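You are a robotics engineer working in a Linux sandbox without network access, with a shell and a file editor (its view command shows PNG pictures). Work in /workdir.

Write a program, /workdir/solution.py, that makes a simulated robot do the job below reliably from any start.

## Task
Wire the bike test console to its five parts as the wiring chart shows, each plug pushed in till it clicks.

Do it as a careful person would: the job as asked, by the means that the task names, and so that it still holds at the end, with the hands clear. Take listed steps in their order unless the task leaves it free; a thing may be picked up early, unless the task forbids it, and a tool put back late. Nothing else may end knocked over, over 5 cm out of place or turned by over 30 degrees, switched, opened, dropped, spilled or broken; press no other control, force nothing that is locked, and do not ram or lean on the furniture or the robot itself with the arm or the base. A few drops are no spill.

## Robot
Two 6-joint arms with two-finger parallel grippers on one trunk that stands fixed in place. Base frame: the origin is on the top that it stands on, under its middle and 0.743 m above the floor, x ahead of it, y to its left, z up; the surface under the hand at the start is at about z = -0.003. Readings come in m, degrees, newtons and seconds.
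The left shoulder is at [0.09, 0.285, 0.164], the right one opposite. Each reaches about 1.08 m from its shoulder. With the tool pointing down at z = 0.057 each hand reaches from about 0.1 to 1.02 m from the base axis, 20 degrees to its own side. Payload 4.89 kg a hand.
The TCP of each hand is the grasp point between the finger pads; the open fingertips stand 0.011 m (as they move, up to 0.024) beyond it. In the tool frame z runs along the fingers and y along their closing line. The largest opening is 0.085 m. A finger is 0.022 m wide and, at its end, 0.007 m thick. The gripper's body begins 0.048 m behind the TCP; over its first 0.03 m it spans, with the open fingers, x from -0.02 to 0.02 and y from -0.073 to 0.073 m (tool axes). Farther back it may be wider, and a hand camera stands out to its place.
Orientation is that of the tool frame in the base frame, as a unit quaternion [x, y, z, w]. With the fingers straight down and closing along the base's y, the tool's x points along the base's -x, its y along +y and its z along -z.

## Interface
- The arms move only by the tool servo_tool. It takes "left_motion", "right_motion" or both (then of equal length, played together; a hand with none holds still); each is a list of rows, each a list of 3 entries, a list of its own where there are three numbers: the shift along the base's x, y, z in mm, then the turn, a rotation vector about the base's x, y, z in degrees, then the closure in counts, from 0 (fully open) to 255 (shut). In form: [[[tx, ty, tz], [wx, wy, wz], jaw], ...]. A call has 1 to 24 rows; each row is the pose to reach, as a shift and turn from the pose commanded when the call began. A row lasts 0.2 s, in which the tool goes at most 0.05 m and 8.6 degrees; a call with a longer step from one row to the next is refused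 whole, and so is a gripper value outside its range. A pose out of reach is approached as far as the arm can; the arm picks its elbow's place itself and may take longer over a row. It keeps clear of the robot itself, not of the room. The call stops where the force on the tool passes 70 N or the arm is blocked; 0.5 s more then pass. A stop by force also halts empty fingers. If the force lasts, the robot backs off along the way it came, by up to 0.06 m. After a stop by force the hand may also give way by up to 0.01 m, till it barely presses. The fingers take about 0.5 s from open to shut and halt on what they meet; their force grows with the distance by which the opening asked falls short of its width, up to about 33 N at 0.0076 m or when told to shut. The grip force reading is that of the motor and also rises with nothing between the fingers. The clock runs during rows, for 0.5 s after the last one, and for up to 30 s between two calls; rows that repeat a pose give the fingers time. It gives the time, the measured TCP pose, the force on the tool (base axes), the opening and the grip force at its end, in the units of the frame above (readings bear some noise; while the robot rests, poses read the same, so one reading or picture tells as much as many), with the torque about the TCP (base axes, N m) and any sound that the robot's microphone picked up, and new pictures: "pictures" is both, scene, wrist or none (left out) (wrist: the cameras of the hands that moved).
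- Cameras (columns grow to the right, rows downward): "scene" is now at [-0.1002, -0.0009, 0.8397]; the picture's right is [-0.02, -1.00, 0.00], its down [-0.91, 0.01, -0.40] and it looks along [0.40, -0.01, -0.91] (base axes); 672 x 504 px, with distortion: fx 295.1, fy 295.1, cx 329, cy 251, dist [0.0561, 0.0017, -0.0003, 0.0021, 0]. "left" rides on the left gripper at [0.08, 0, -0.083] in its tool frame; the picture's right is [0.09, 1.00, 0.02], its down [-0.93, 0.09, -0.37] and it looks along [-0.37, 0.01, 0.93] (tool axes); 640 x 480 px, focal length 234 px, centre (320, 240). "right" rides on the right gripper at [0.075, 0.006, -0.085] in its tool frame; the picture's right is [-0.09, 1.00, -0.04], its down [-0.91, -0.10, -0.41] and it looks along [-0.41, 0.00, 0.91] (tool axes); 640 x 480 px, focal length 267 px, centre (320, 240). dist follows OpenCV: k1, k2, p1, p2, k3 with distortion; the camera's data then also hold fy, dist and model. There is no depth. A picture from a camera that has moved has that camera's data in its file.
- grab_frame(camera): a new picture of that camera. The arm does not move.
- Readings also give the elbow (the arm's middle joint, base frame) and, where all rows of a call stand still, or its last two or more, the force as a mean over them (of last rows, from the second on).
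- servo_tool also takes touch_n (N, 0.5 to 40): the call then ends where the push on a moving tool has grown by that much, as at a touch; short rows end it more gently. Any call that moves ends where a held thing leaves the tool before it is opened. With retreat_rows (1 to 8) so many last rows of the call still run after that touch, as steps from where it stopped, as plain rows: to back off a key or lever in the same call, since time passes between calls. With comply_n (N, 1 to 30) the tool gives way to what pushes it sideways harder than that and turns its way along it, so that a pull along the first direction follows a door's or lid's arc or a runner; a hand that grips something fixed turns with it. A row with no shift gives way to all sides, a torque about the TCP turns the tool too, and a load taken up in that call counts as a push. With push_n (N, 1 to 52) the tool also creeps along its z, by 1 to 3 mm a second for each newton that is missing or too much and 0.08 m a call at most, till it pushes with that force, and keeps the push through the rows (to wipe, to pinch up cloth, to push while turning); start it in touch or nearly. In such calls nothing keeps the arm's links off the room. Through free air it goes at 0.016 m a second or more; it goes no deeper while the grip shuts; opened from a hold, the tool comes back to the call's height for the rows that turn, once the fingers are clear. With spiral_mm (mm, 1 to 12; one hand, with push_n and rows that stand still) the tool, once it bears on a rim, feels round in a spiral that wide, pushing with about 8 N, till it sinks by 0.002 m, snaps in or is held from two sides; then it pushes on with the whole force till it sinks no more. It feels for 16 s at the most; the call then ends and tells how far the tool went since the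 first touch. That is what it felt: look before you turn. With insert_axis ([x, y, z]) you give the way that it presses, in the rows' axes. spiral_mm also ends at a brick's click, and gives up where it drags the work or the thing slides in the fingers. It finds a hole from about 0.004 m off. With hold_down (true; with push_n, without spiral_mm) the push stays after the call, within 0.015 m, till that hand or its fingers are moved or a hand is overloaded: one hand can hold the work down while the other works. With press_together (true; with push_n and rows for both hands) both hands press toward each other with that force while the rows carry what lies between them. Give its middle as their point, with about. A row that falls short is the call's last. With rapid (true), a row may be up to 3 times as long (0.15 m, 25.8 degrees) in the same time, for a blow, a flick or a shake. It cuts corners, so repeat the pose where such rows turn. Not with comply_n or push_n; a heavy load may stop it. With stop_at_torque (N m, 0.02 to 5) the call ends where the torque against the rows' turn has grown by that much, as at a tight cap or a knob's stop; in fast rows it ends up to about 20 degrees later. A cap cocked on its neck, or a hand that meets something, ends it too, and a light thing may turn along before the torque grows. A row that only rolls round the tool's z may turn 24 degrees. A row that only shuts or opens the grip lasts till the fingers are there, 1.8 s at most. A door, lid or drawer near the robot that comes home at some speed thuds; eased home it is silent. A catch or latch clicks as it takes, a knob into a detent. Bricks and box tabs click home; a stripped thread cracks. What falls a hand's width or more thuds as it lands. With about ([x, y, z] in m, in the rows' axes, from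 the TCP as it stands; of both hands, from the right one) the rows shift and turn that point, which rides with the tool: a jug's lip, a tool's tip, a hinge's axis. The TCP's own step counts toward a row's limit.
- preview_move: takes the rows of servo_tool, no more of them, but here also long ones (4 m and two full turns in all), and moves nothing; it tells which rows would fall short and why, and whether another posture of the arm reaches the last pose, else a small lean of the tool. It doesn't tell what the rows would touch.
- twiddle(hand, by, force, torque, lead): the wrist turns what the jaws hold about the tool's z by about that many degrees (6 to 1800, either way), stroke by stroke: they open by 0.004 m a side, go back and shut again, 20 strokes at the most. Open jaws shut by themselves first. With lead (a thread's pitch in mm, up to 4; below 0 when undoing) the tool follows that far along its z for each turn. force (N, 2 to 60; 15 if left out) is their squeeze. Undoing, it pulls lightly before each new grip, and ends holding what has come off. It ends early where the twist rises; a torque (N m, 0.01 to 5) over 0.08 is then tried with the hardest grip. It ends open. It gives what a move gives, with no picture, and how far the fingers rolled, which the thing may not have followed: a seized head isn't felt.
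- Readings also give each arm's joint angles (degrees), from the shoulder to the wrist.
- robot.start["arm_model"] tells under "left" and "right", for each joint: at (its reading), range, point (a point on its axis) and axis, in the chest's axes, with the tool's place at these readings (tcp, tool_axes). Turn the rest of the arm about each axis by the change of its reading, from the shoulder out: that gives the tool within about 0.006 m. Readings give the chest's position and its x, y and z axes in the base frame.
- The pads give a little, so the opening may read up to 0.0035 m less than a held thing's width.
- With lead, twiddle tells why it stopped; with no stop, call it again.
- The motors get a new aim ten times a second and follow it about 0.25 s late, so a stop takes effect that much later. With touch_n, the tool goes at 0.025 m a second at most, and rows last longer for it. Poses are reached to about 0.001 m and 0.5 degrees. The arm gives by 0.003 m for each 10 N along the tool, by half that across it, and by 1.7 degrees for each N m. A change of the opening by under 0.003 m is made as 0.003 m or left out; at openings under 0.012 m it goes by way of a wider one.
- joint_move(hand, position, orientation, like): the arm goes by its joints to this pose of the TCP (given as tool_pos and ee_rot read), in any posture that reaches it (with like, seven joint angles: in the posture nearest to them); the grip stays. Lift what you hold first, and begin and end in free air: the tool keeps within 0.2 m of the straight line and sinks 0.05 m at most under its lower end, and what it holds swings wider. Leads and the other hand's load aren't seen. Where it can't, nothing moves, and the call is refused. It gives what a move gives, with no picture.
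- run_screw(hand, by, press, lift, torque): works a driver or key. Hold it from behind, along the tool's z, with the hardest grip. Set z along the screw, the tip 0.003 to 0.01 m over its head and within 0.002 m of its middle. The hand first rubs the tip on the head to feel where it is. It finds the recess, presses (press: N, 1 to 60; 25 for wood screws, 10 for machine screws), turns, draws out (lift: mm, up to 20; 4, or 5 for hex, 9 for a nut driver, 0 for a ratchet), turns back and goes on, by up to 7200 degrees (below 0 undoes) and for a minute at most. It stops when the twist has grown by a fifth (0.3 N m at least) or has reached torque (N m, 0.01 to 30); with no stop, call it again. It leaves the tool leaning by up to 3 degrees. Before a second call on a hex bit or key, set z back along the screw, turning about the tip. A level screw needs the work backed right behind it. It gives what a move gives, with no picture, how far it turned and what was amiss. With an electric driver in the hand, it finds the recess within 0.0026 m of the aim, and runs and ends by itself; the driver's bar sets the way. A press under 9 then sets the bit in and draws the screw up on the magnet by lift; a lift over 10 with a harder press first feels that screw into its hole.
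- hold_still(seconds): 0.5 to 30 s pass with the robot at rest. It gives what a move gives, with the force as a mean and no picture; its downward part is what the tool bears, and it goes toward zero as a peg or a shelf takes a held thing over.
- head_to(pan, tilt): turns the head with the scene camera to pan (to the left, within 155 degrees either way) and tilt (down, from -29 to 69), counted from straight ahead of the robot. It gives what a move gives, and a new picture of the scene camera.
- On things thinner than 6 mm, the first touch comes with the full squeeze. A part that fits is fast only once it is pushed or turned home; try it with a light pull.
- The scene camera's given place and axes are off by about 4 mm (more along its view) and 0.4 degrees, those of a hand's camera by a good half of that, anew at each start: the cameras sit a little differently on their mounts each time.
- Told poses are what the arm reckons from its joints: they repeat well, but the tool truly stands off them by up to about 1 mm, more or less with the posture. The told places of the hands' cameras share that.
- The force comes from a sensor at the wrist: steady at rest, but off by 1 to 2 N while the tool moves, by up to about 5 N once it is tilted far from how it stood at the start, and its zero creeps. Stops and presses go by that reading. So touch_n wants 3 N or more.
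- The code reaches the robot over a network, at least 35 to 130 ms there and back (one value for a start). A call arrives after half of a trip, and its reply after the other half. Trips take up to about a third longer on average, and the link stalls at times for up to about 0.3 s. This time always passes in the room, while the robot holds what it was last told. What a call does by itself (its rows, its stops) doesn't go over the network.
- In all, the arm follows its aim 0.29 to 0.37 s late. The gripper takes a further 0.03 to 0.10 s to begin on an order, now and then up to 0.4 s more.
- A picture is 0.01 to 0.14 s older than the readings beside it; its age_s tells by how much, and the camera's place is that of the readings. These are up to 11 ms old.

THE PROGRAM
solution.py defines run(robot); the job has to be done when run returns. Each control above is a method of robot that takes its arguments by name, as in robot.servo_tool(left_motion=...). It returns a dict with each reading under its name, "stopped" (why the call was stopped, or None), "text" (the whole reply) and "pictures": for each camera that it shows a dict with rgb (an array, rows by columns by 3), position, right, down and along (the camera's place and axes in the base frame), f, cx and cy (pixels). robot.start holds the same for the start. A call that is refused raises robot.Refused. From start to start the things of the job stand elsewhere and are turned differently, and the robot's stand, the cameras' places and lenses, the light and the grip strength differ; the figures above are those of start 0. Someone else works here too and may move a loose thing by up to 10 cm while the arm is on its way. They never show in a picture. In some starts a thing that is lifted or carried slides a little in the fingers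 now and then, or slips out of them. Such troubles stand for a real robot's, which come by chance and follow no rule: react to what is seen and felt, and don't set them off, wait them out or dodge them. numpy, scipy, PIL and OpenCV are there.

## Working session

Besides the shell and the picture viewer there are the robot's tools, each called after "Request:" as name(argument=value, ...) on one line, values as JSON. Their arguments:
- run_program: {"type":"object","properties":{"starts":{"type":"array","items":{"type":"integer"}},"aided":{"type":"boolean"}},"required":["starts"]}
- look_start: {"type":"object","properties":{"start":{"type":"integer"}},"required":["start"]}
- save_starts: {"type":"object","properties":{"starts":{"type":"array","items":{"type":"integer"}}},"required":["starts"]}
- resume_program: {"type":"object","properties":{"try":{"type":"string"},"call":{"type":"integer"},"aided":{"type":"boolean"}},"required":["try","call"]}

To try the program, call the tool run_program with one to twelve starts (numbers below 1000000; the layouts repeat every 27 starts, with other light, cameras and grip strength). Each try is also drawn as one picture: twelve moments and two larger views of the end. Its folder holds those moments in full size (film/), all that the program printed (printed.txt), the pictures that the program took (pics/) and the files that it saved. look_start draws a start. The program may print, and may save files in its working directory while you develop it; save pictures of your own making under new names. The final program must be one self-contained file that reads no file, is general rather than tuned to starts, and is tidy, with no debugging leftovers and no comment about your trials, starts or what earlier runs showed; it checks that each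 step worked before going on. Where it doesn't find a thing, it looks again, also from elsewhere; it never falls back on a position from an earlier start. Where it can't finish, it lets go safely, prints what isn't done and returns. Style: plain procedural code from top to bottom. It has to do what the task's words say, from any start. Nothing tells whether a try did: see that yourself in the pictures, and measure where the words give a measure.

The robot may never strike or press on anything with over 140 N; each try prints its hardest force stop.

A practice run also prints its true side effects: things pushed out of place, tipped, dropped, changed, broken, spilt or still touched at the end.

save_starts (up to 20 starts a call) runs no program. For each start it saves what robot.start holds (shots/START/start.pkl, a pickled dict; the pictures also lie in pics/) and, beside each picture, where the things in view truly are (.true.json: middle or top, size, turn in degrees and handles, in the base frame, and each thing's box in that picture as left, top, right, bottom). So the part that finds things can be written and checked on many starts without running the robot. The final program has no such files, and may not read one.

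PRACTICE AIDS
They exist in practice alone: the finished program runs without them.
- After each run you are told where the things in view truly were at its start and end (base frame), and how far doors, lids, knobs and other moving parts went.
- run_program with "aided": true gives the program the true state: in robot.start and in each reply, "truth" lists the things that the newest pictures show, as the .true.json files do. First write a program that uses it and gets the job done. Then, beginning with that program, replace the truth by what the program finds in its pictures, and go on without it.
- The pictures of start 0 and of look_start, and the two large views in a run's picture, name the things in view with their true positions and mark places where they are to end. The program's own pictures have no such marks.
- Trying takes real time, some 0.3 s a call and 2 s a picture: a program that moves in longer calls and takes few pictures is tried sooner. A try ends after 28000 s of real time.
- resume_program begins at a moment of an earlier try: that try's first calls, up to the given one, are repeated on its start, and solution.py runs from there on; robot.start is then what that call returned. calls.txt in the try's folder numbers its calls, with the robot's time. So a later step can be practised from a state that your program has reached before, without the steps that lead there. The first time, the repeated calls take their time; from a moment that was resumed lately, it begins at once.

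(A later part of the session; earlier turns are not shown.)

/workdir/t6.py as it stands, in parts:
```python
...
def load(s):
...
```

```bash
cd /workdir && cat src/plugs.py && cat solution.py
```

```text
def in_view(view, pixels, margin=2):
    height, width = view["rgb"].shape[:2]
    return ((pixels > margin) & (pixels < np.array([width, height]) - 1 - margin)).all(-1)


def tint(ratio, colour):
    """How strongly colours, given relative to the table's, show a lead's colour: as such, and per brightness."""
    red, green, blue = np.moveaxis(ratio, -1, 0)
    light = (red + green + blue) / 3
    u, v = red - green, (red + green) / 2 - blue
    if colour == "white":
        vivid = np.clip(np.hypot(u, v) / (light + 0.05) / 0.12 - 2.2, 0, 1)
        strength = (red - blue + 0.5 * np.clip(light - 1.08, 0, None)) * (1 - vivid)
        return strength, np.clip(strength / 0.4, 0, 1) * np.clip(light / 0.2 - 3.3, 0, 1)
    hue, spread, full = HUES[colour]
    off = np.abs(wrap(np.arctan2(v, u) - hue * DEG)) / DEG
    strength = np.hypot(u, v) * np.clip((spread - off) / 10, 0, 1)
    return strength, np.clip(strength / (light + 0.1) / full, 0, 1)


def table_map(view, centre, yaw, half, step, valid=None):
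    """The leads as seen from above, on a level grid round centre: rows run ahead, columns to the left."""
    ahead, left = heading(yaw)
    a, b = (np.arange(-size, size, step) for size in half)
    points = centre + a[:, None, None] * ahead + b[None, :, None] * left
    pixels = project(view, points)
    seen = in_view(view, pixels) & (valid(points) if valid else True)
    rgb = sample(view["rgb"], pixels)
    usual = np.median(rgb[seen], 0) if seen.any() else np.full(3, 128.0)
    ratio = (rgb + 4) / (usual + 4)
    plain = seen & (np.ptp(ratio, axis=2) < 0.25 * ratio.mean(2)) & (ratio.mean(2) > 0.55)
    coarse = max(1, round(3 * MM / step))
    ground = cv2.medianBlur(np.where(plain[..., None], rgb, usual)[::coarse, ::coarse].astype(np.uint8), 21)
    ratio = (rgb + 4) / (cv2.resize(cv2.blur(ground.astype(np.float32), (5, 5)), rgb.shape[1::-1]) + 4.5)
    cover = {colour: (tint(ratio, colour)[1] * seen).astype(np.float32) for colour in KINDS}
    return {"corner": points[0, 0], "axes": np.array([left, ahead]).T / step, "step": step, "points": points,
            "seen": seen, "cover": cover, "rgb": rgb}


def on_map(ground, layer, points):
    """A map layer's values under points of any shape."""
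    cells = (np.asarray(points) - ground["corner"]) @ ground["axes"]
    return ndimage.map_coordinates(layer, [cells[..., 1], cells[..., 0]], order=1, mode="nearest")


def plug_spots(ground, colour, scale):
    """The places on a map that look like a plug of a colour, best first, as (score, pose)."""
    cover, step = ground["cover"][colour], ground["step"]
    thick = cv2.GaussianBlur(cover, (0, 0), 4 * MM / step)
    stride = max(1, round(2 * MM / step))
    order = np.argsort(-thick[::stride, ::stride], axis=None)[:900]
    order = order[thick[::stride, ::stride].ravel()[order] > 0.5]
    centres = ground["points"][::stride, ::stride].reshape(-1, 3)[order]
    half = SHAPES[KINDS[colour]]["width"] / 2 / MM
    patches = [(1.0, np.linspace(-11, 11, 6), [2.5 - half, 0, half - 2.5]), (0.3, [-19, -23, -27], [0]),
               (-0.5, np.linspace(-12, 12, 5), [-half - 5, half + 5]), (-0.4, [20, 24, 28], [-4, 0, 4]),
               (-0.3, [-21, -26], [-8, 8])]
    probes = np.array([[x, y, 0, weight / len(xs) / len(ys)] for weight, xs, ys in patches for x in xs for y in ys])
    yaws = np.arange(-180, 180, 7.5) * DEG
    turned = np.array([probes[:, :3] @ attitude(yaw).T for yaw in yaws]) * MM * scale
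    scores = on_map(ground, cover, centres[:, None, None] + turned) @ probes[:, 3] / 1.3
    spots = []
    while scores.size and scores.max() > 0.45 and len(spots) < 5:
        i, j = np.unravel_index(scores.argmax(), scores.shape)
        spots.append((scores[i, j], np.r_[centres[i], yaws[j], 0, 0]))
        apart = np.abs((centres - centres[i]) @ attitude(yaws[j]))
        scores[(apart[:, 0] < 26 * MM) & (apart[:, 1] < 10 * MM)] = 0
    return spots


def plug_solids(kind, scale):
    """The corners of a plug's body, strain relief and first bit of cord, about the body's middle."""
    body = []
    for x, inset in ((-BODY / 2, 2 * MM), (2 * MM - BODY / 2, 0), (BODY / 2 - MM, 0), (BODY / 2, MM)):
        y, z = SHAPES[kind]["width"] / 2 - inset, HEIGHT / 2 - inset
        body += [[x, i * (y - cut), j * (z - 2 * MM + cut)] for i in (1, -1) for j in (1, -1) for cut in (0, 2 * MM)]
    turns = np.arange(12) * np.pi / 6
    rings = [np.c_[np.full(12, -BODY / 2 - x * MM), radius * MM * np.cos(turns), radius * MM * np.sin(turns)]
             for x, radius in ((0, 4.2), (9, 2.7), (7, 2.6), (20, 5))]
    return [np.array(body) * scale, np.vstack(rings[:2]) * scale, np.vstack(rings[2:]) * scale]


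def placed(pose, points):
    return pose[:3] + np.asarray(points) @ attitude(*pose[3:]).T


def plug_outline(view, pose, solids):
    """Points (in the plug's frame) on the outline that a view has of a plug, with their normals in the picture."""
    flat = [project(view, placed(pose, solid)).astype(np.float32) for solid in solids]
    hulls = [cv2.convexHull(corners, returnPoints=False).ravel() for corners in flat]
    points, normals = [], []
    for k in (0, 1):
        ring, solid = flat[k][hulls[k]], solids[k][hulls[k]]
        sides = np.roll(ring, -1, 0) - ring
        lengths = np.linalg.norm(sides, axis=1) + 1e-9
        ends = np.cumsum(lengths)
        for at in (np.arange((64, 24)[k]) + 0.5) * ends[-1] / (64, 24)[k]:
            i = np.searchsorted(ends, at)
            part = 1 - (ends[i] - at) / lengths[i]
            pixel = (ring[i] + part * sides[i]).tolist()
            if all(cv2.pointPolygonTest(flat[m][hulls[m]], pixel, True) < (-1, -1, 0)[m] for m in range(3) if m != k):
                points.append(solid[i] + part * (solid[(i + 1) % len(ring)] - solid[i]))
                normals.append(sides[i, ::-1] * [1, -1] / lengths[i])
    return np.array(points), np.array(normals)


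def plug_edges(view, colour, pose, solids, reach):
    """Where a plug's colour really ends near its outline: the points, normals and edges, and the outline's count."""
    points, normals = plug_outline(view, pose, solids)
    pixels = project(view, placed(pose, points))
    offsets = np.arange(-reach - 1.5, reach + 1.6, 0.25)
    rgb = sample(view["rgb"], pixels[:, None] + offsets[:, None] * normals[:, None])
    strength, cover = tint((rgb + 4) / (view["table"] + 4), colour)
    inside, outside = strength[:, :-12], strength[:, 12:]
    fall = (inside - outside) / (np.abs(inside) + np.abs(outside) + 0.25) * (cover[:, :-12] > 0.3)
    best = (fall * (1 - 0.35 * (offsets[6:-6] / reach) ** 2)).argmax(1)
    window = best[:, None] + np.arange(12)
    slope = np.take_along_axis(-np.diff(strength, axis=1), window, 1)
    slope = np.clip(slope - 0.3 * slope.max(1, keepdims=True), 0, None) + 1e-9
    edges = pixels + normals * (((offsets[window] + 0.125) * slope).sum(1) / slope.sum(1))[:, None]
    good = (fall[np.arange(len(best)), best] > 0.2) & in_view(view, pixels)
    return points[good], normals[good], edges[good], len(points)


def fit_plug(views, colour, scale, guess, spread, prior=None):
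    """Fits a plug's pose to its outline in views; spread tells how far it may lie from the prior.

    Also returns the share of the outline that fits in each view."""
    solids = plug_solids(KINDS[colour], scale)
    prior = guess if prior is None else prior
    sigma = np.array(spread) * ([MM] * 3 + [DEG] * 3)
    pose = np.array(guess, float)
    for reach in (5, 3, 2):
        found = [plug_edges(view, colour, pose, solids, reach) for view in views]

        def across(trial):
            return [((project(view, placed(trial, points)) - edges) * normals).sum(1)
                    for view, (points, normals, edges, _) in zip(views, found)]

        def misfit(trial):
            off = np.concatenate(across(trial)) / (0.25 * reach)
            return np.r_[0.7 * np.sign(off) * np.sqrt(np.log1p(off ** 2)), (trial - prior) / sigma]

        pose = least_squares(misfit, pose, x_scale=[MM] * 3 + [3 * DEG] * 3, max_nfev=15).x
    return pose, [np.sum(np.abs(off) < 0.9) / edges[3] for off, edges in zip(across(pose), found)]
import re

import cv2
import numpy as np
from scipy import ndimage
from scipy.optimize import least_squares
from scipy.spatial.transform import Rotation

MM = 0.001
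DEG = np.pi / 180
UP = np.array([0.0, 0.0, 1.0])
HANDS = ("left", "right")
SIDE = {"left": 1, "right": -1}
OTHER = {"left": "right", "right": "left"}
FINGERS_DOWN = np.diag([-1.0, 1.0, -1.0])


def heading(yaw):
    """The level unit vectors ahead and to the left for a yaw."""
    return np.array([np.cos(yaw), np.sin(yaw), 0.0]), np.array([-np.sin(yaw), np.cos(yaw), 0.0])


def attitude(yaw, pitch=0.0, roll=0.0):
    """The axes (ahead, left, up) of a body that is turned, rolled and pitched nose up."""
    return Rotation.from_euler("ZXY", [yaw, roll, -pitch]).as_matrix()


def wrap(angle):
    return (angle + np.pi) % (2 * np.pi) - np.pi


def tool_axes(pose):
    """A pose is [x, y, z, yaw, lean, roll]; with lean the fingers point ahead and down."""
    return attitude(*pose[3:]) @ FINGERS_DOWN


def pose_from(position, axes, near_yaw):
    yaw, roll, pitch = Rotation.from_matrix(axes @ FINGERS_DOWN).as_euler("ZXY")
    return np.r_[position, near_yaw + wrap(yaw - near_yaw), -pitch, roll]


def project(view, points):
    """Pixels at which a view shows points."""
    seen = (np.asarray(points) - view["position"]) @ view["axes"]
    depth = np.maximum(seen[..., 2], 1e-3)
    x, y = np.clip(seen[..., 0] / depth, -2, 2), np.clip(seen[..., 1] / depth, -2, 2)
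    if view["dist"].any():
        k1, k2, p1, p2, k3 = view["dist"]
        r2 = np.minimum(x * x + y * y, 3.0)
        bulge = 1 + r2 * (k1 + r2 * (k2 + r2 * k3))
        x, y = (x * bulge + 2 * p1 * x * y + p2 * (r2 + 2 * x * x),
                y * bulge + 2 * p2 * x * y + p1 * (r2 + 2 * y * y))
    return np.stack([x, y], -1) * view["focal"] + view["centre"]


def sample(image, pixels):
    """An image's values at a grid of pixels."""
    pixels = pixels.astype(np.float32)
    return cv2.remap(image, pixels[..., 0], pixels[..., 1], cv2.INTER_LINEAR, borderMode=cv2.BORDER_REPLICATE)


def make_view(picture):
    axes = np.array([picture["right"], picture["down"], picture["along"]], float).T
    return {"rgb": np.asarray(picture["rgb"], np.float32), "position": np.array(picture["position"], float),
            "axes": Rotation.from_matrix(axes).as_matrix(),
            "focal": np.array([picture["f"], picture.get("fy", picture["f"])], float),
            "centre": np.array([picture["cx"], picture["cy"]], float) - 0.5,
            "dist": np.array(picture.get("dist", np.zeros(5)), float)}
import pickle
def find_rail(p):
    step=0.004
    A,B=np.meshgrid(np.arange(0.25,0.7,step),np.arange(-0.75,0.75,step),indexing='ij')
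    a,b=np.meshgrid(np.arange(-12,13)*step,np.arange(-125,126)*step,indexing='ij')
    wood=(a>-0.010)&(a<0.002)&(abs(b)<0.42)
    gaps=(a>0)&(((b>0.115)&(b<0.17))|((b>0.265)&(b<0.295))|((b<-0.115)&(b>-0.155)))
    front=(a<-0.014)&(a>-0.03)&(abs(b)<0.42)
    ends=(a>-0.01)&(abs(b)>0.45)
    boxes=(a>0.01)&((abs(b)<0.1)|(np.min([abs(b-c) for c in (0.335,0.215,-0.195,-0.285,-0.38)],0)<0.028))
    best=(-9,)
    for yaw in np.radians(np.arange(-25,25.1,0.5)):
        n,l=heading(yaw)
        im=np.log(sample(p['rgb'],project(p,A[...,None]*n+B[...,None]*l+[0,0,0.0]))+8)
        w=im[...,0]-im[...,2]
        m=[cv2.filter2D(w,-1,(k/k.sum()).astype(np.float32)) for k in (wood,gaps,front,ends,boxes)]
        s=np.minimum(m[0]-m[2],m[0]-m[4])+np.minimum(m[1]-m[4],m[1]-m[3])
        i=np.unravel_index(s.argmax(),s.shape)
        if s[i]>best[0]: best=(s[i],yaw,A[i]*n+B[i]*l)
    return best
def meas(r,h,y=0): return pose_from(r[h+'_tool_pos'],Rotation.from_quat(r[h+'_ee_rot']).as_matrix(),y)
def run(robot):
    cmd={h:meas(robot.start,h) for h in HANDS}; log=[]
    def go(h,pose,jaw,tag=None):
        pose=np.array(pose,float); p0=cmd[h]; d=pose-p0
        n=int(max(1,np.ceil(np.linalg.norm(d[:3])/0.045),np.ceil(np.linalg.norm(d[3:])/(8*DEG))))
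        rows=[[list(d[:3]*1000*(i+1)/n),list(Rotation.from_matrix(tool_axes(p0+d*(i+1)/n)@tool_axes(p0).T).as_rotvec(degrees=True)),jaw] for i in range(n)]
        r=robot.servo_tool(**{h+'_motion':rows+rows[-1:]*(2 if tag else 0)},pictures='wrist' if tag else 'none')
        cmd[h]=pose; m=meas(r,h,pose[3])
        if np.linalg.norm(m[:3]-pose[:3])>0.003: cmd[h]=m; print('short',h,tag,r['stopped'])
        if tag: log.append((tag,h,r))
    go('left',[0.3,0.18,0.62,0,0,0],0); go('right',[0.3,-0.18,0.62,0,0,0],0)
    r=robot.head_to(pan=0,tilt=58); log.append(('scene','scene',r))
    s,yaw,c=find_rail(make_view(r['pictures']['scene'])); n,l=heading(yaw)
    for h in HANDS:
        k=SIDE[h]
        go(h,[*(c-0.17*n+0.1*k*l+0.08*UP),yaw,0,0],0,'open')
        go(h,[*(c-0.17*n+0.0*k*l+0.08*UP),yaw,0,0],170,'half')
        for b in (-0.12,0,0.12): go(h,[*(c-0.045*n+b*k*l+0.125*UP),yaw,15*DEG,0],255,'survey')
        go(h,[*(c-0.065*n+0.22*k*l+0.11*UP),yaw+20*k*DEG,0,0],255,'survey')
        for b in (0.25,0.1): go(h,[*(c-0.06*n+b*k*l+0.2*UP),yaw,0,0],0,'top')
        go(h,[0.3,0.18*k,0.62,0,0,0],0)
    pickle.dump((yaw,c,log),open('log.pkl','wb'))
```

```bash
cd /workdir && cat t7.py t6.py t10.py mont.py crop.py
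```

```text
from t6 import *
SOCKETS=[(0.081,'jack'),(0.0405,'jack'),(0,'jack'),(-0.0405,'block'),(-0.081,'barrel'),(0.33,'jack'),(0.21,'jack'),(-0.19,'jack'),(-0.28,'block'),(-0.375,'barrel')]
def in_view(view,pixels,margin=4):
    h,w=view['rgb'].shape[:2]; return (pixels[...,0]>margin)&(pixels[...,0]<w-1-margin)&(pixels[...,1]>margin)&(pixels[...,1]<h-1-margin)
def find_hole(view,near,left,kind,reach):
    step=0.25*MM; half=int((reach+11*MM)/step); g=np.arange(-half,half+1)*step
    grid=near+g[:,None,None]*UP+g[None,:,None]*left
    px=project(view,grid)
    if not in_view(view,px[half,half],15): return None,0
    im=sample(view['rgb'],px).mean(2)
    z,y=np.meshgrid(*[np.arange(-40,41)*0.25]*2,indexing='ij')
    d={'jack':np.hypot(y,z)-2.1,'barrel':np.hypot(y,z)-3.1,'block':np.maximum(abs(y)-6.3,abs(z)-4.4)}[kind]
    inner=((d<0)&(d>-2)).astype(np.float32); outer=((d>0.2)&(d<2.2)).astype(np.float32)
    a,b=[cv2.matchTemplate(im,k/k.sum(),cv2.TM_CCORR) for k in (inner,outer)]
    ncc=cv2.matchTemplate(im,np.tanh(d/0.8).astype(np.float32),cv2.TM_CCOEFF_NORMED,mask=(d<3).astype(np.float32))
    s=np.nan_to_num(ncc)*(a<0.9*b); i,j=np.unravel_index(s.argmax(),s.shape)
    return px[i+40,j+40],s[i,j]
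def survey(views,yaw,c):
    n,l=heading(yaw)
    Z,B=np.meshgrid(np.arange(-0.005,0.08,MM),np.arange(-0.135,0.135,MM),indexing='ij')
    z,b=np.meshgrid(np.arange(-18,14),np.arange(-102,103),indexing='ij')
    T=((abs(z)<10)&(abs((b+20.5)%41-20.5)<12)).astype(np.float32); best=(-1,)
    for d in np.arange(-0.03,0.031,0.002):
        im=np.mean([np.log(sample(v['rgb'],project(v,c+d*n+B[...,None]*l+Z[...,None]*UP)).mean(2)+5) for v in views[:3]],0)
        s=cv2.matchTemplate(im,T,cv2.TM_CCOEFF_NORMED); i,j=np.unravel_index(s.argmax(),s.shape)
        if s[i,j]>best[0]: best=(s[i,j],c+d*n+B[0,j+102]*l+Z[i+18,0]*UP)
    o=best[1]; nom=np.array([s[0] for s in SOCKETS])
    x=np.r_[o,yaw,1.015,np.zeros(30)]
    def pts(x):
        n,l=heading(x[3]); return x[:3]+(nom*x[4]+x[5:15])[:,None]*l+x[15:25,None]*n+x[25:35,None]*UP
    for cnt,reach in ((5,4*MM),(10,9*MM),(10,2*MM)):
        P=pts(x); obs=[]
        for v in views:
            for i in range(cnt):
                px,s=find_hole(v,P[i],heading(x[3])[1],SOCKETS[i][1],reach)
                if s>0.75: obs.append((v,i,px,s))
        def f(x):
            P=pts(x); return np.r_[np.concatenate([(project(v,P[i])-px)/0.4 for v,i,px,s in obs]),x[5:15]/0.003,x[15:]/0.0003,(x[4]-1.015)/0.03]
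        x=least_squares(f,x,loss='soft_l1',x_scale=MM).x
    return x,pts(x),best[0],obs,f(x)
if __name__=='__main__':
  for s in (0,1,4,5,8,10):
    yaw,c,out=load(s); n,l=heading(yaw); res={}
    tz=np.mean([t['foot_top_z'][0] for t in out[0][3]['truth'] if 'plug' in t['name']])
    for h in HANDS:
        t0=time.time()
        x,P,sc,obs,r=survey([o[2] for o in out if o[0]=='survey' and o[1]==h],yaw,c); res[h]=P
        print(s,h,round(sc,2),np.array([(x[:3]-c)@n,(x[:3]-c)@l,x[2],x[2]-tz])/MM,round((x[3]-yaw)/DEG,2),round(x[4],3),len(obs),np.percentile([o[3] for o in obs],[0,10,50]),'rms',round(0.4*np.sqrt(np.mean(r[:2*len(obs)]**2)),2),round(time.time()-t0,1))
        print('     ',x[5:15]/MM,x[15:25]/MM,x[25:35]/MM)
    print('   diff',((res['left']-res['right'])[[0,4]]@np.array([n,l,UP]).T/MM).ravel())
exec(open('src/geom.py').read()); PAD_HALF=0.011; OPEN_TIP=0.0107
exec(open('src/calib.py').read())
import pickle,time
np.set_printoptions(precision=2,suppress=True,linewidth=200)
def load(s):
    yaw,c,log=pickle.load(open(f'runs/007_start{s}/log.pkl','rb')); err={}; out=[]
    for t,h,r in log:
        v=make_view(r['pictures'][h])
        if h!='scene':
            R=Rotation.from_quat(r[h+'_ee_rot']).as_matrix()
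            if t=='open': err[h],q=mount_error(dict(v,position=(v['position']-r[h+'_tool_pos'])@R,axes=R.T@v['axes']),r[h+'_finger_gap'])
            v=shifted(v,np.r_[R@err[h][:3],R@err[h][3:]])
        out.append((t,h,v,r))
    return yaw,c,out
if __name__=='__main__':
    rows=[]
    for s in (1,10):
        yaw,c,out=load(s); n,l=heading(yaw)
        Z,B=np.meshgrid(np.arange(0.075,0,-0.00055),np.arange(0.42,-0.46,-0.00055),indexing='ij')
        for t,h,v,r in [o for o in out if o[0]=='survey'][1:(8 if s==1 else 4)]:
            rows.append(sample(v['rgb'],project(v,c+B[...,None]*l+Z[...,None]*UP)))
    cv2.imwrite('view/a.png',np.vstack(rows)[...,::-1].astype(np.uint8))
from t6 import *
exec(open('src/const.py').read()); exec(open('src/plugs.py').read())
rows=[]; SC={0:.969,1:1.0,4:.967,5:.955,8:1.006,10:1.023}; E={}; crops=[]
COL={'red':(255,0,0),'blue':(0,80,255),'yellow':(255,255,0),'green':(0,255,0),'white':(255,255,255)}
for s in SC:
    yaw,c,out=load(s); n,l=heading(yaw); c=c-0.007*n; sc=SC[s]
    tr=[t for t in out[0][3]['truth'] if 'plug' in t['name']]; tz=np.median([t['foot_top_z'][0] for t in tr])
    valid=lambda P:(P-c)@n<-0.016
    for k,(t,h,v,r) in enumerate(out):
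        if t not in('top','scene'): continue
        t0=time.time()
        g=table_map(v,c-0.19*n+(tz+0.007)*UP,yaw,(0.19,0.6),0.002,valid) if t=='scene' else table_map(v,v['position']*[1,1,0]+(tz+0.007)*UP,yaw,(0.16,0.16),0.001,valid)
        v['table']=np.median(g['rgb'][g['seen']],0)
        if t=='scene' or k==8: rows.append(cv2.resize(sum(g['cover'][q][...,None]*np.array(COL[q]) for q in COL).clip(0,255)[::-1,::-1],(600 if t=='scene' else 190,190)))
        for col in KINDS:
            sp=plug_spots(g,col,sc)
            T=[np.r_[np.array(p['centre'])-heading((p['yaw']+90)*DEG)[0]*SHAPES[KINDS[col]]['nose']*sc/2,(p['yaw']+90)*DEG] for p in tr if p['name'].startswith(col)]
            used=[]
            for score,p in sp:
                d=[np.linalg.norm(p[:2]-q[:2]) for q in T]; q=T[np.argmin(d)]; ok=min(d)<0.012 and abs(wrap(p[3]-q[3]))<0.5
                sh=[0]
                if t=='top': p,sh=fit_plug([v],col,sc,p,(10,10,0.5,15,2,2))
                if not ok: print(s,t,col,'false',round(score,2),round(min(d)*1000),round(wrap(p[3]-q[3])/DEG),sh)
                else:
                    used.append(np.argmin(d)); E.setdefault((t,col),[]).append([*((p[:3]-q[:3])@attitude(q[3])/MM),wrap(p[3]-q[3])/DEG,score,sh[0]])
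            if t=='scene' and len(used)<2: print(s,'missing',col)
print(time.time()-t0)
for k in sorted(E): x=np.array(E[k]); print(k,len(x),x.mean(0),x.std(0)[:4],x.min(0)[4:])
R=[np.hstack(rows[i:i+4]) for i in range(0,12,4)]
cv2.imwrite('view/a.png',np.vstack(R)[...,::-1].astype(np.uint8))
import sys,cv2,numpy as np
# usage: mont.py out cols scale files...
out,cols,sc=sys.argv[1],int(sys.argv[2]),float(sys.argv[3])
ims=[]
for f in sys.argv[4:]:
    im=cv2.imread(f)
    if '_left' in f or '_right' in f: im=im[::-1,::-1].copy()
    im=cv2.resize(im,(int(640*sc),int(480*sc)),interpolation=cv2.INTER_CUBIC if sc>=1 else cv2.INTER_AREA)
    cv2.putText(im,f.split('/')[-1][:-4],(4,14),0,0.5,(0,255,255),1)
    ims.append(im)
while len(ims)%cols: ims.append(ims[0]*0)
cv2.imwrite(out,np.vstack([np.hstack(ims[i:i+cols]) for i in range(0,len(ims),cols)]))
import sys,cv2,numpy as np
# usage: crop.py out cols scale w h  file:x:y ... (x,y centre in the upright picture)
out,cols,sc,w,h=sys.argv[1],int(sys.argv[2]),int(sys.argv[3]),int(sys.argv[4]),int(sys.argv[5])
ims=[]
for a in sys.argv[6:]:
    f,x,y=a.split(':'); x=int(x)-w//2; y=int(y)-h//2
    im=cv2.imread(f)
    if '_left' in f or '_right' in f: im=im[::-1,::-1].copy()
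    im=cv2.copyMakeBorder(im,300,300,300,300,0)[y+300:y+300+h,x+300:x+300+w]
    im=cv2.resize(im,None,fx=sc,fy=sc,interpolation=cv2.INTER_CUBIC)
    cv2.putText(im,f.split('/')[-1][:-4]+f' {x},{y}',(4,14),0,0.5,(0,255,255),1)
    ims.append(im)
while len(ims)%cols: ims.append(ims[0]*0)
cv2.imwrite(out,np.vstack([np.hstack(ims[i:i+cols]) for i in range(0,len(ims),cols)]))
```

View /workdir/start0/pics/000_scene.png

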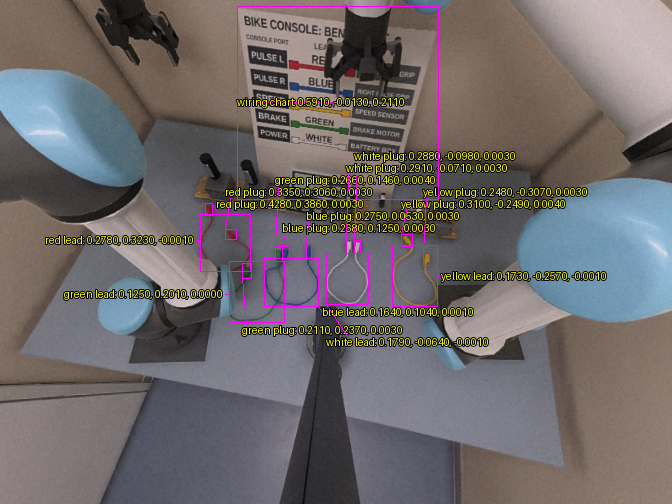

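```bash
cd /workdir && ls runs/ runs/007_start0 runs/007_start0/pics && python3 -c "
import cv2,numpy as np,glob
ims=[]
for s in (0,1,4,5,8,10):
    f=sorted(glob.glob(f'runs/007_start{s}/pics/*scene*.png'))[-1]
    im=cv2.imread(f)[120:440,96:576]
    ims.append(cv2.resize(im,None,fx=1.6,fy=1.6,interpolation=cv2.INTER_CUBIC))
cv2.imwrite('view/a.png',np.vstack([np.hstack(ims[i:i+2]) for i in (0,2,4)]))
"
```

```text
runs/:
002_start0
003_start0
004_start0
005_start0
006_start0
007_start0
007_start1
007_start10
007_start4
007_start5
007_start8

runs/007_start0:
calls.txt
film
film.png
log.pkl
pics
printed.txt
solution.py

runs/007_start0/pics:
000_left.json
000_left.png
000_right.json
000_right.png
000_scene.json
000_scene.png
004_scene.json
004_scene.png
005_left.json
005_left.png
007_left.json
007_left.png
008_left.json
008_left.png
009_left.json
009_left.png
011_left.json
011_left.png
012_left.json
012_left.png
013_left.json
013_left.png
015_left.json
015_left.png
017_right.json
017_right.png
019_right.json
019_right.png
020_right.json
020_right.png
021_right.json
021_right.png
023_right.json
023_right.png
024_right.json
024_right.png
025_right.json
025_right.png
027_right.json
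027_right.png
```

View /workdir/view/a.png

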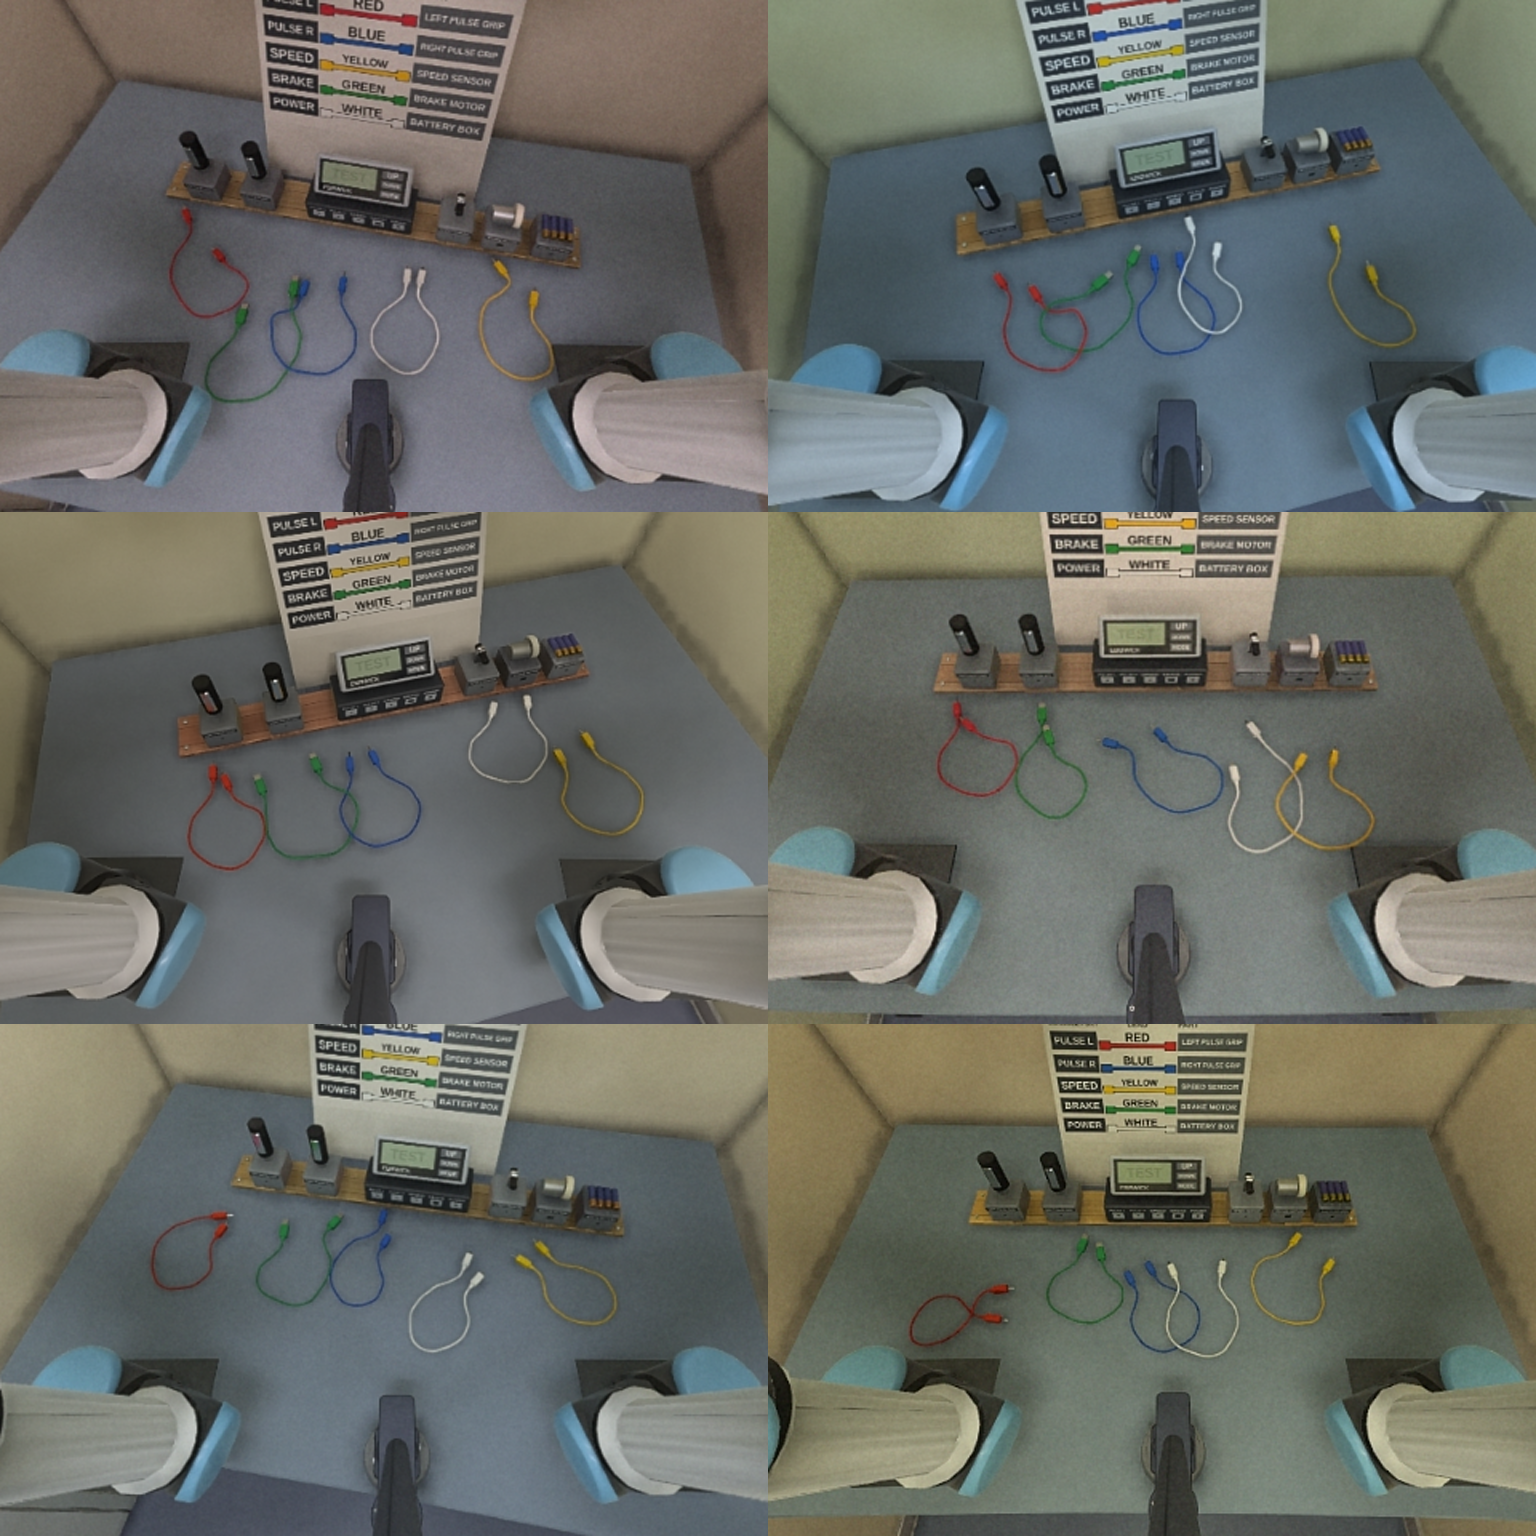

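```bash
cd /workdir && cat runs/006_start0/solution.py | head -90; tail -30 runs/006_start0/printed.txt | cut -c1-200; ls runs/006_start0/pics | grep png | tr '\n' ' '; ls runs/006_start0
```

```text
import numpy as np, pickle
from scipy.spatial.transform import Rotation as Rot
np.set_printoptions(precision=4,suppress=True,linewidth=200)
DOWN=np.diag([-1.,1,-1])
S={'cmd':{},'jaw':{'left':0,'right':0}}
def ori(yaw,lean=0):
    return Rot.from_euler('z',yaw,degrees=True).as_matrix()@Rot.from_euler('y',-lean,degrees=True).as_matrix()@DOWN
def meas(hand):
    r=S['r']; return np.array(r[hand+'_tool_pos']),Rot.from_quat(r[hand+'_ee_rot']).as_matrix()
def extra(r):
    return [l for l in r['text'].split('\n') if not l.startswith(('left','right','chest','head','clock'))]
def go(robot,hand,p,R,jaw=None,pictures='none',step=0.04,hold=1,**kw):
    if jaw is None: jaw=S['jaw'][hand]
    S['jaw'][hand]=jaw
    p0,R0=S['cmd'].get(hand) or meas(hand)
    d=np.array(p)-p0; w=Rot.from_matrix(R@R0.T).as_rotvec(degrees=True)
    n=int(max(1,np.ceil(np.linalg.norm(d)/step),np.ceil(np.linalg.norm(w)/8)))
    rows=[[list(d*1000*(i+1)/n),list(w*(i+1)/n),jaw] for i in range(n)]
    rows+=rows[-1:]*hold
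    r=robot.servo_tool(**{hand+'_motion':rows},pictures=pictures,**kw)
    S['r']=r; S['cmd'][hand]=(np.array(p,float),R)
    q,Q=meas(hand)
    if r['stopped'] or kw: S['cmd'][hand]=None
    print(hand,np.round(p,4),'err',np.round((q-p)*1000,1),np.round(Rot.from_matrix(Q@R.T).as_rotvec(degrees=True),1),r['stopped'],'F',r[hand+'_contact_force'],r[hand+'_finger_gap'],r[hand+'_grip_force'],r['clock'],extra(r))
    return r
import re
def short(robot,hand,poses):
    p0,R0=S['cmd'].get(hand) or meas(hand)
    rows=[[list((np.array(p)-p0)*1000),list(Rot.from_matrix(R@R0.T).as_rotvec(degrees=True)),200] for p,R in poses]
    r=robot.preview_move(**{hand+'_motion':rows})
    t=r.get(hand+' hand would fall short')
    if not t: 
        S['ok']=r['text']
        return [],''
    return [int(x)-1 for x in re.findall(r'\d+',t.split('(')[0])],t.split('(')[1][:60]
def run(robot):
    S['r']=robot.start
    go(robot,'right',[0.36,-0.25,0.4],ori(0),jaw=200)
    go(robot,'left',[0.36,0.25,0.4],ori(0),jaw=200,pictures='scene')
    xs=np.arange(0.42,0.12,-0.015)
    for yaw in (0,-15,-60,60):
      for lean in (-25,-10,0,5,10,15):
        out=[];why=set()
        for y in np.arange(-0.5,0.06,0.05):
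            b,t=short(robot,'right',[([0.44,y,0.1],ori(yaw,lean))]+[([x,y,0.04],ori(yaw,lean)) for x in xs])
            out.append(xs[max(b[0]-2,0)] if b else 0); why.add(t.split(':')[-1].split(';')[0])
        print('>> own',yaw,lean,np.round(out,3),why)
    for park in ([0.36,0.25,0.4],[0.3,0.25,0.55],[0.3,0.18,0.62],[0.4,0.45,0.4]):
        go(robot,'left',park,ori(0),pictures='scene')
        print('>>',S['r']['left_joint angles'])
        for lean in (0,10):
            out=[];why=set()
            for y in np.arange(0.0,0.46,0.05):
                b,t=short(robot,'right',[([0.44,-0.1,0.1],ori(0,lean)),([0.44,y,0.1],ori(0,lean))]+[([x,y,0.04],ori(0,lean)) for x in xs])
                out.append(xs[max(b[0]-3,0)] if b else 0); why.add(t.split(':')[-1].split(';')[0])
            print('>> cross',park,lean,np.round(out,3),why)
    print('>>',S['ok'])
    go(robot,'left',[0.3,0.25,0.55],ori(0))
    go(robot,'right',[0.3,0.02,0.2],ori(79,30),jaw=0,pictures='wrist')
    go(robot,'right',[0.3,0.12,0.2],ori(79,30),jaw=0,pictures='wrist')
    go(robot,'right',[0.3,-0.2,0.3],ori(0,0),jaw=0)
    go(robot,'right',[0.3,-0.25,0.55],ori(0))
    go(robot,'left',[0.3,0.1,0.25],ori(0))
    go(robot,'left',[0.33,-0.13,0.2],ori(-101,30),jaw=0,pictures='wrist')
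    go(robot,'left',[0.33,0.1,0.2],ori(-90,70),jaw=0,pictures='wrist')
    go(robot,'right',[0.33,-0.2,0.2],ori(0),jaw=200)
    go(robot,'right',[0.33,-0.1,0.1],ori(0),jaw=200)
    robot.grab_frame(camera='left')
    go(robot,'right',[0.33,-0.1,0.1],ori(90),jaw=200)
    robot.grab_frame(camera='left')
>> own 60 10 [0.285 0.315 0.33  0.33  0.315 0.3   0.255 0.18  0.    0.    0.    0.   ] {" the arm would meet the robot's body", ''}
>> own 60 15 [0.285 0.315 0.33  0.345 0.33  0.315 0.285 0.24  0.    0.    0.    0.   ] {" the arm would meet the robot's body", ''}
left [0.36 0.25 0.4 ] err [-0.2  0.3  0.1] [-0.1  0.   0. ] None F [0.0, 0.0, 0.2] 0.0184 0.1 19.3 []
>> [6.5, -22.9, 0.0, 100.2, 77.3, 89.9, 6.5]
>> cross [0.36, 0.25, 0.4] 0 [0.    0.    0.    0.    0.195 0.225 0.42  0.42  0.42  0.42 ] {'', ' the arm would meet the other arm'}
>> cross [0.36, 0.25, 0.4] 10 [0.    0.    0.    0.    0.195 0.42  0.42  0.42  0.42  0.42 ] {'', ' the arm would meet the other arm'}
left [0.3  0.25 0.55] err [-0.3  0.1 -0.1] [-0.1 -0.1  0. ] None F [0.1, -0.8, -0.3] 0.0184 0.1 22.1 []
>> [8.1, -21.4, 0.0, 75.1, 53.8, 89.9, 8.1]
>> cross [0.3, 0.25, 0.55] 0 [0.    0.    0.    0.    0.18  0.225 0.225 0.225 0.24  0.42 ] {'', ' the arm would meet the other arm', ' joint 3 at its end '}
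>> cross [0.3, 0.25, 0.55] 10 [0.    0.    0.    0.    0.195 0.24  0.24  0.24  0.255 0.42 ] {'', ' the arm would meet the other arm', ' joint 3 at its end '}
left [0.3  0.18 0.62] err [-0.6  0.9 -0.2] [0. 0. 0.] None F [-0.1, 0.2, -0.4] 0.0184 0.0 24.8 []
>> [21.6, -8.9, 0.0, 53.8, 44.9, 90.0, 21.6]
>> cross [0.3, 0.18, 0.62] 0 [0.    0.    0.    0.    0.    0.195 0.195 0.225 0.24  0.42 ] {'', ' the arm would meet the other arm', ' joint 3 at its end '}
>> cross [0.3, 0.18, 0.62] 10 [0.    0.    0.    0.    0.    0.195 0.21  0.24  0.255 0.42 ] {'', ' the arm would meet the other arm', ' joint 3 at its end '}
left [0.4  0.45 0.4 ] err [-0.6  0.2  0.1] [-0.1  0.   0. ] None F [-0.5, -0.6, 0.2] 0.0184 0.0 28.6 []
>> [-28.4, -23.4, 0.0, 100.4, 76.9, 89.9, -28.4]
>> cross [0.4, 0.45, 0.4] 0 [0.    0.    0.    0.    0.195 0.3   0.315 0.3   0.255 0.42 ] {'', ' the arm would meet the other arm', ' joint 3 at its end '}
>> cross [0.4, 0.45, 0.4] 10 [0.    0.    0.    0.    0.225 0.315 0.33  0.315 0.42  0.42 ] {'', ' the arm would meet the other arm'}
>> every row is in reach
left [0.3  0.25 0.55] err [-0.5  0.   0.3] [ 0.  -0.1  0. ] None F [-0.3, 0.3, -0.3] 0.0184 0.1 31.8 []
right [0.3  0.02 0.2 ] err [-0.3  0.1  0.1] [ 0.1 -0.1 -0.1] None F [-1.4, -1.1, -1.7] 0.0851 0.1 34.8 []
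right [0.3  0.12 0.2 ] err [-0.4  0.3 -0.3] [ 0.1 -0.  -0.2] None F [-1.5, -1.3, -1.8] 0.0851 0.1 36.3 []
right [ 0.3 -0.2  0.3] err [-0.7  0.4 -0.1] [0.3 0.  0. ] None F [0.1, 0.4, 0.1] 0.0851 0.0 39.4 []
right [ 0.3  -0.25  0.55] err [-0.7  0.2  0. ] [0.  0.1 0. ] None F [-0.2, 0.2, -0.5] 0.0851 0.1 41.6 []
left [0.3  0.1  0.25] err [-0.6  0.7  0.2] [0. 0. 0.] None F [0.1, 0.4, 0.4] 0.0184 0.1 44.3 []
left [ 0.33 -0.13  0.2 ] err [ 0.   0.3 -0.3] [-0.1 -0.2  0. ] None F [-0.4, 0.6, 0.3] 0.0851 0.1 47.9 []
left [0.33 0.1  0.2 ] err [-0.3 -0.2 -0.3] [-0.1 -0.1  0.1] None F [0.3, -0.4, 1.0] 0.0851 0.1 50.1 []
right [ 0.33 -0.2   0.2 ] err [-0.7  0.5  0.5] [0.  0.1 0. ] None F [-0.3, -0.4, -0.5] 0.0184 0.0 52.8 []
right [ 0.33 -0.1   0.1 ] err [-0.1  0.3  0.1] [0.  0.1 0. ] None F [-0.2, -0.2, -0.1] 0.0184 0.0 54.4 []
right [ 0.33 -0.1   0.1 ] err [0.  0.3 0. ] [ 0.   0.  -0.2] None F [-0.2, 0.1, -0.2] 0.0184 0.1 57.8 []
000_left.png 000_right.png 000_scene.png 002_scene.png 293_scene.png 314_scene.png 335_scene.png 356_scene.png 378_right.png 380_right.png 385_left.png 387_left.png 391_left.png 393_left.png calls.txt
film
film.png
pics
printed.txt
solution.py
```

```bash
cd /workdir && sed -n '/^def run/,$p' runs/005_start0/solution.py | cut -c1-200; ls runs/005_start0/pics | grep png | tr '\n' ' '; ls runs/004_start0/pics | grep png | tr '\n' ' '; python3 -c "
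import pickle
y,c,log=pickle.load(open('runs/007_start0/log.pkl','rb'))
r=log[2][2]; print(r.keys()); print(r['text'][:1500]); print([k for k in r['pictures']['left']]); print(r['truth'][:2])
"
```

```text
def run(robot):
    S['r']=robot.start
    yaw=-11.0
    n=np.array([np.cos(np.radians(yaw)),np.sin(np.radians(yaw)),0]); l=np.array([-n[1],n[0],0]); z=np.array([0,0,1.])
    go(robot,'right',[0.36,-0.35,0.35],ori(0))
    h='left'
    R=ori(-5,10); a=np.array([np.cos(np.radians(-5)),np.sin(np.radians(-5)),0])
    g=np.array([0.275,0.053,0.0035])-0.009*a
    p=g-R[:,2]*0.0202
    go(robot,h,[0.4,0.3,0.25],R,jaw=170)
    go(robot,h,p+0.05*z,R)
    go(robot,h,p,R)
    r=go(robot,h,p,R,jaw=255)
    q,Q=meas(h)
    tip=Q.T@(g+0.03*a-q); tip[1]=0; print('tip',tip)
    go(robot,h,q+0.04*z,R)
    R=ori(yaw,10); s=np.array([0.4035,0.066,0.036])
    go(robot,h,s-0.02*n-R@tip,R)
    for dl,dz in [(0,0),(1,0),(2,0),(3,0),(-1,0),(-2,0),(-3,0),(0,1),(0,2),(0,3),(0,-1),(0,-2),(0,-3)]:
        o=(dl*l+dz*z)/1000
        go(robot,h,s+o-0.006*n-R@tip,R)
        r=go(robot,h,s+o+0.008*n-R@tip,R,step=0.001,touch_n=4)
        q,Q=meas(h); e=(q+Q@tip-s)*1000; F=np.array(r[h+'_contact_force'])
        print('   >>',dl,dz,np.round([e@n,e@l,e[2]],1),np.round([F@n,F@l,F[2]],1),r[h+'_moment'],r['stopped'])
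    go(robot,h,s-0.02*n-R@tip,R)
    for d in np.arange(-5,24,1.):
        r=go(robot,h,s+d/1000*n-R@tip,R,pictures='wrist' if d%4==0 else 'none')
        q,Q=meas(h); e=(q+Q@tip-s)*1000; F=np.array(r[h+'_contact_force'])
        print('   >>',d,np.round([e@n,e@l,e[2]],1),np.round([F@n,F@l,F[2]],1),r[h+'_moment'],[(t['centre'],t['tilt']) for t in r['truth'] if t['name']=='blue plug'][-1],extra(r))
        if r['stopped'] or F@n<-50: break
    q,Q=meas(h)
    r=go(robot,h,q,Q,jaw=180,pictures='wrist')
    r=go(robot,h,q+0.04*z-0.01*n,Q,pictures='wrist')
    print([t for t in r['truth'] if t['name']=='blue plug'])
000_left.png 000_right.png 000_scene.png 044_left.png 049_left.png 054_left.png 059_left.png 064_left.png 068_left.png 073_left.png 078_left.png 079_left.png 000_left.png 000_right.png 000_scene.png dict_keys(['stopped', 'text', 'clock', 'left_tool_pos', 'left_ee_rot', 'left_contact_force', 'left_mean force', 'left_moment', 'left_finger_gap', 'left_grip_force', 'left_joint angles', 'left_elbow', 'right_tool_pos', 'right_ee_rot', 'right_contact_force', 'right_mean force', 'right_moment', 'right_finger_gap', 'right_grip_force', 'right_joint angles', 'right_elbow', "left joints allow a turn about the tool's z of", 'chest position', 'chest axes', 'head pan, tilt', 'truth', 'pictures'])
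clock: 13.0
left_tool_pos: [0.2327, 0.0647, 0.0803]
left_ee_rot: [0.099, 0.995, 0.0, 0.002]
left_contact_force: [-0.4, 0.0, 0.3]
left_mean force: [-0.28, -0.53, 0.23]
left_moment: [-0.01, -0.05, 0.01]
left_finger_gap: 0.0285
left_grip_force: 0.1
left_joint angles: [44.3, -2.2, 0.0, 135.1, 133.1, 90.1, 32.9]
left_elbow: [0.0429, 0.426, 0.589]
right_tool_pos: [0.3001, -0.1797, 0.6197]
right_ee_rot: [0.0, 1.0, 0.0, 0.001]
right_contact_force: [0.4, 0.5, -0.2]
right_mean force: [0.17, 0.47, -0.14]
right_moment: [-0.06, 0.06, -0.02]
right_finger_gap: 0.0851
right_grip_force: 0.2
right_joint angles: [21.8, -8.8, 0.0, 53.7, 45.0, 90.0, 21.8]
right_elbow: [-0.003, -0.4379, 0.5841]
left joints allow a turn about the tool's z of: [200.0, -140.0]
chest position: [0.0001, 0.0, 0.1639]
chest axes: [[1.0, 0.0, 0.0], [0.0, 1.0, 0.0], [0.0, 0.0, 1.0]]
head pan, tilt: [-0.1, 58.0]
['position', 'right', 'down', 'along', 'f', 'cx', 'cy', 'age_s', 'rgb']
[{'name': 'red lead', 'centre': [0.278, 0.323, -0.001], 'corners': [[0.402, 0.374, 0.003], [0.305, 0.39, -0.001], [0.206, 0.303, -0.001], [0.265, 0.236, -0.001]], 'top_z': 0.003}, {'name': 'red plug', 'centre': [0.428, 0.386, 0.003], 'size': [0.013, 0.013, 0.042], 'yaw': -64.0, 'tilt': 90, 'foot_top_z': [-0.003, 0.01]}]
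```

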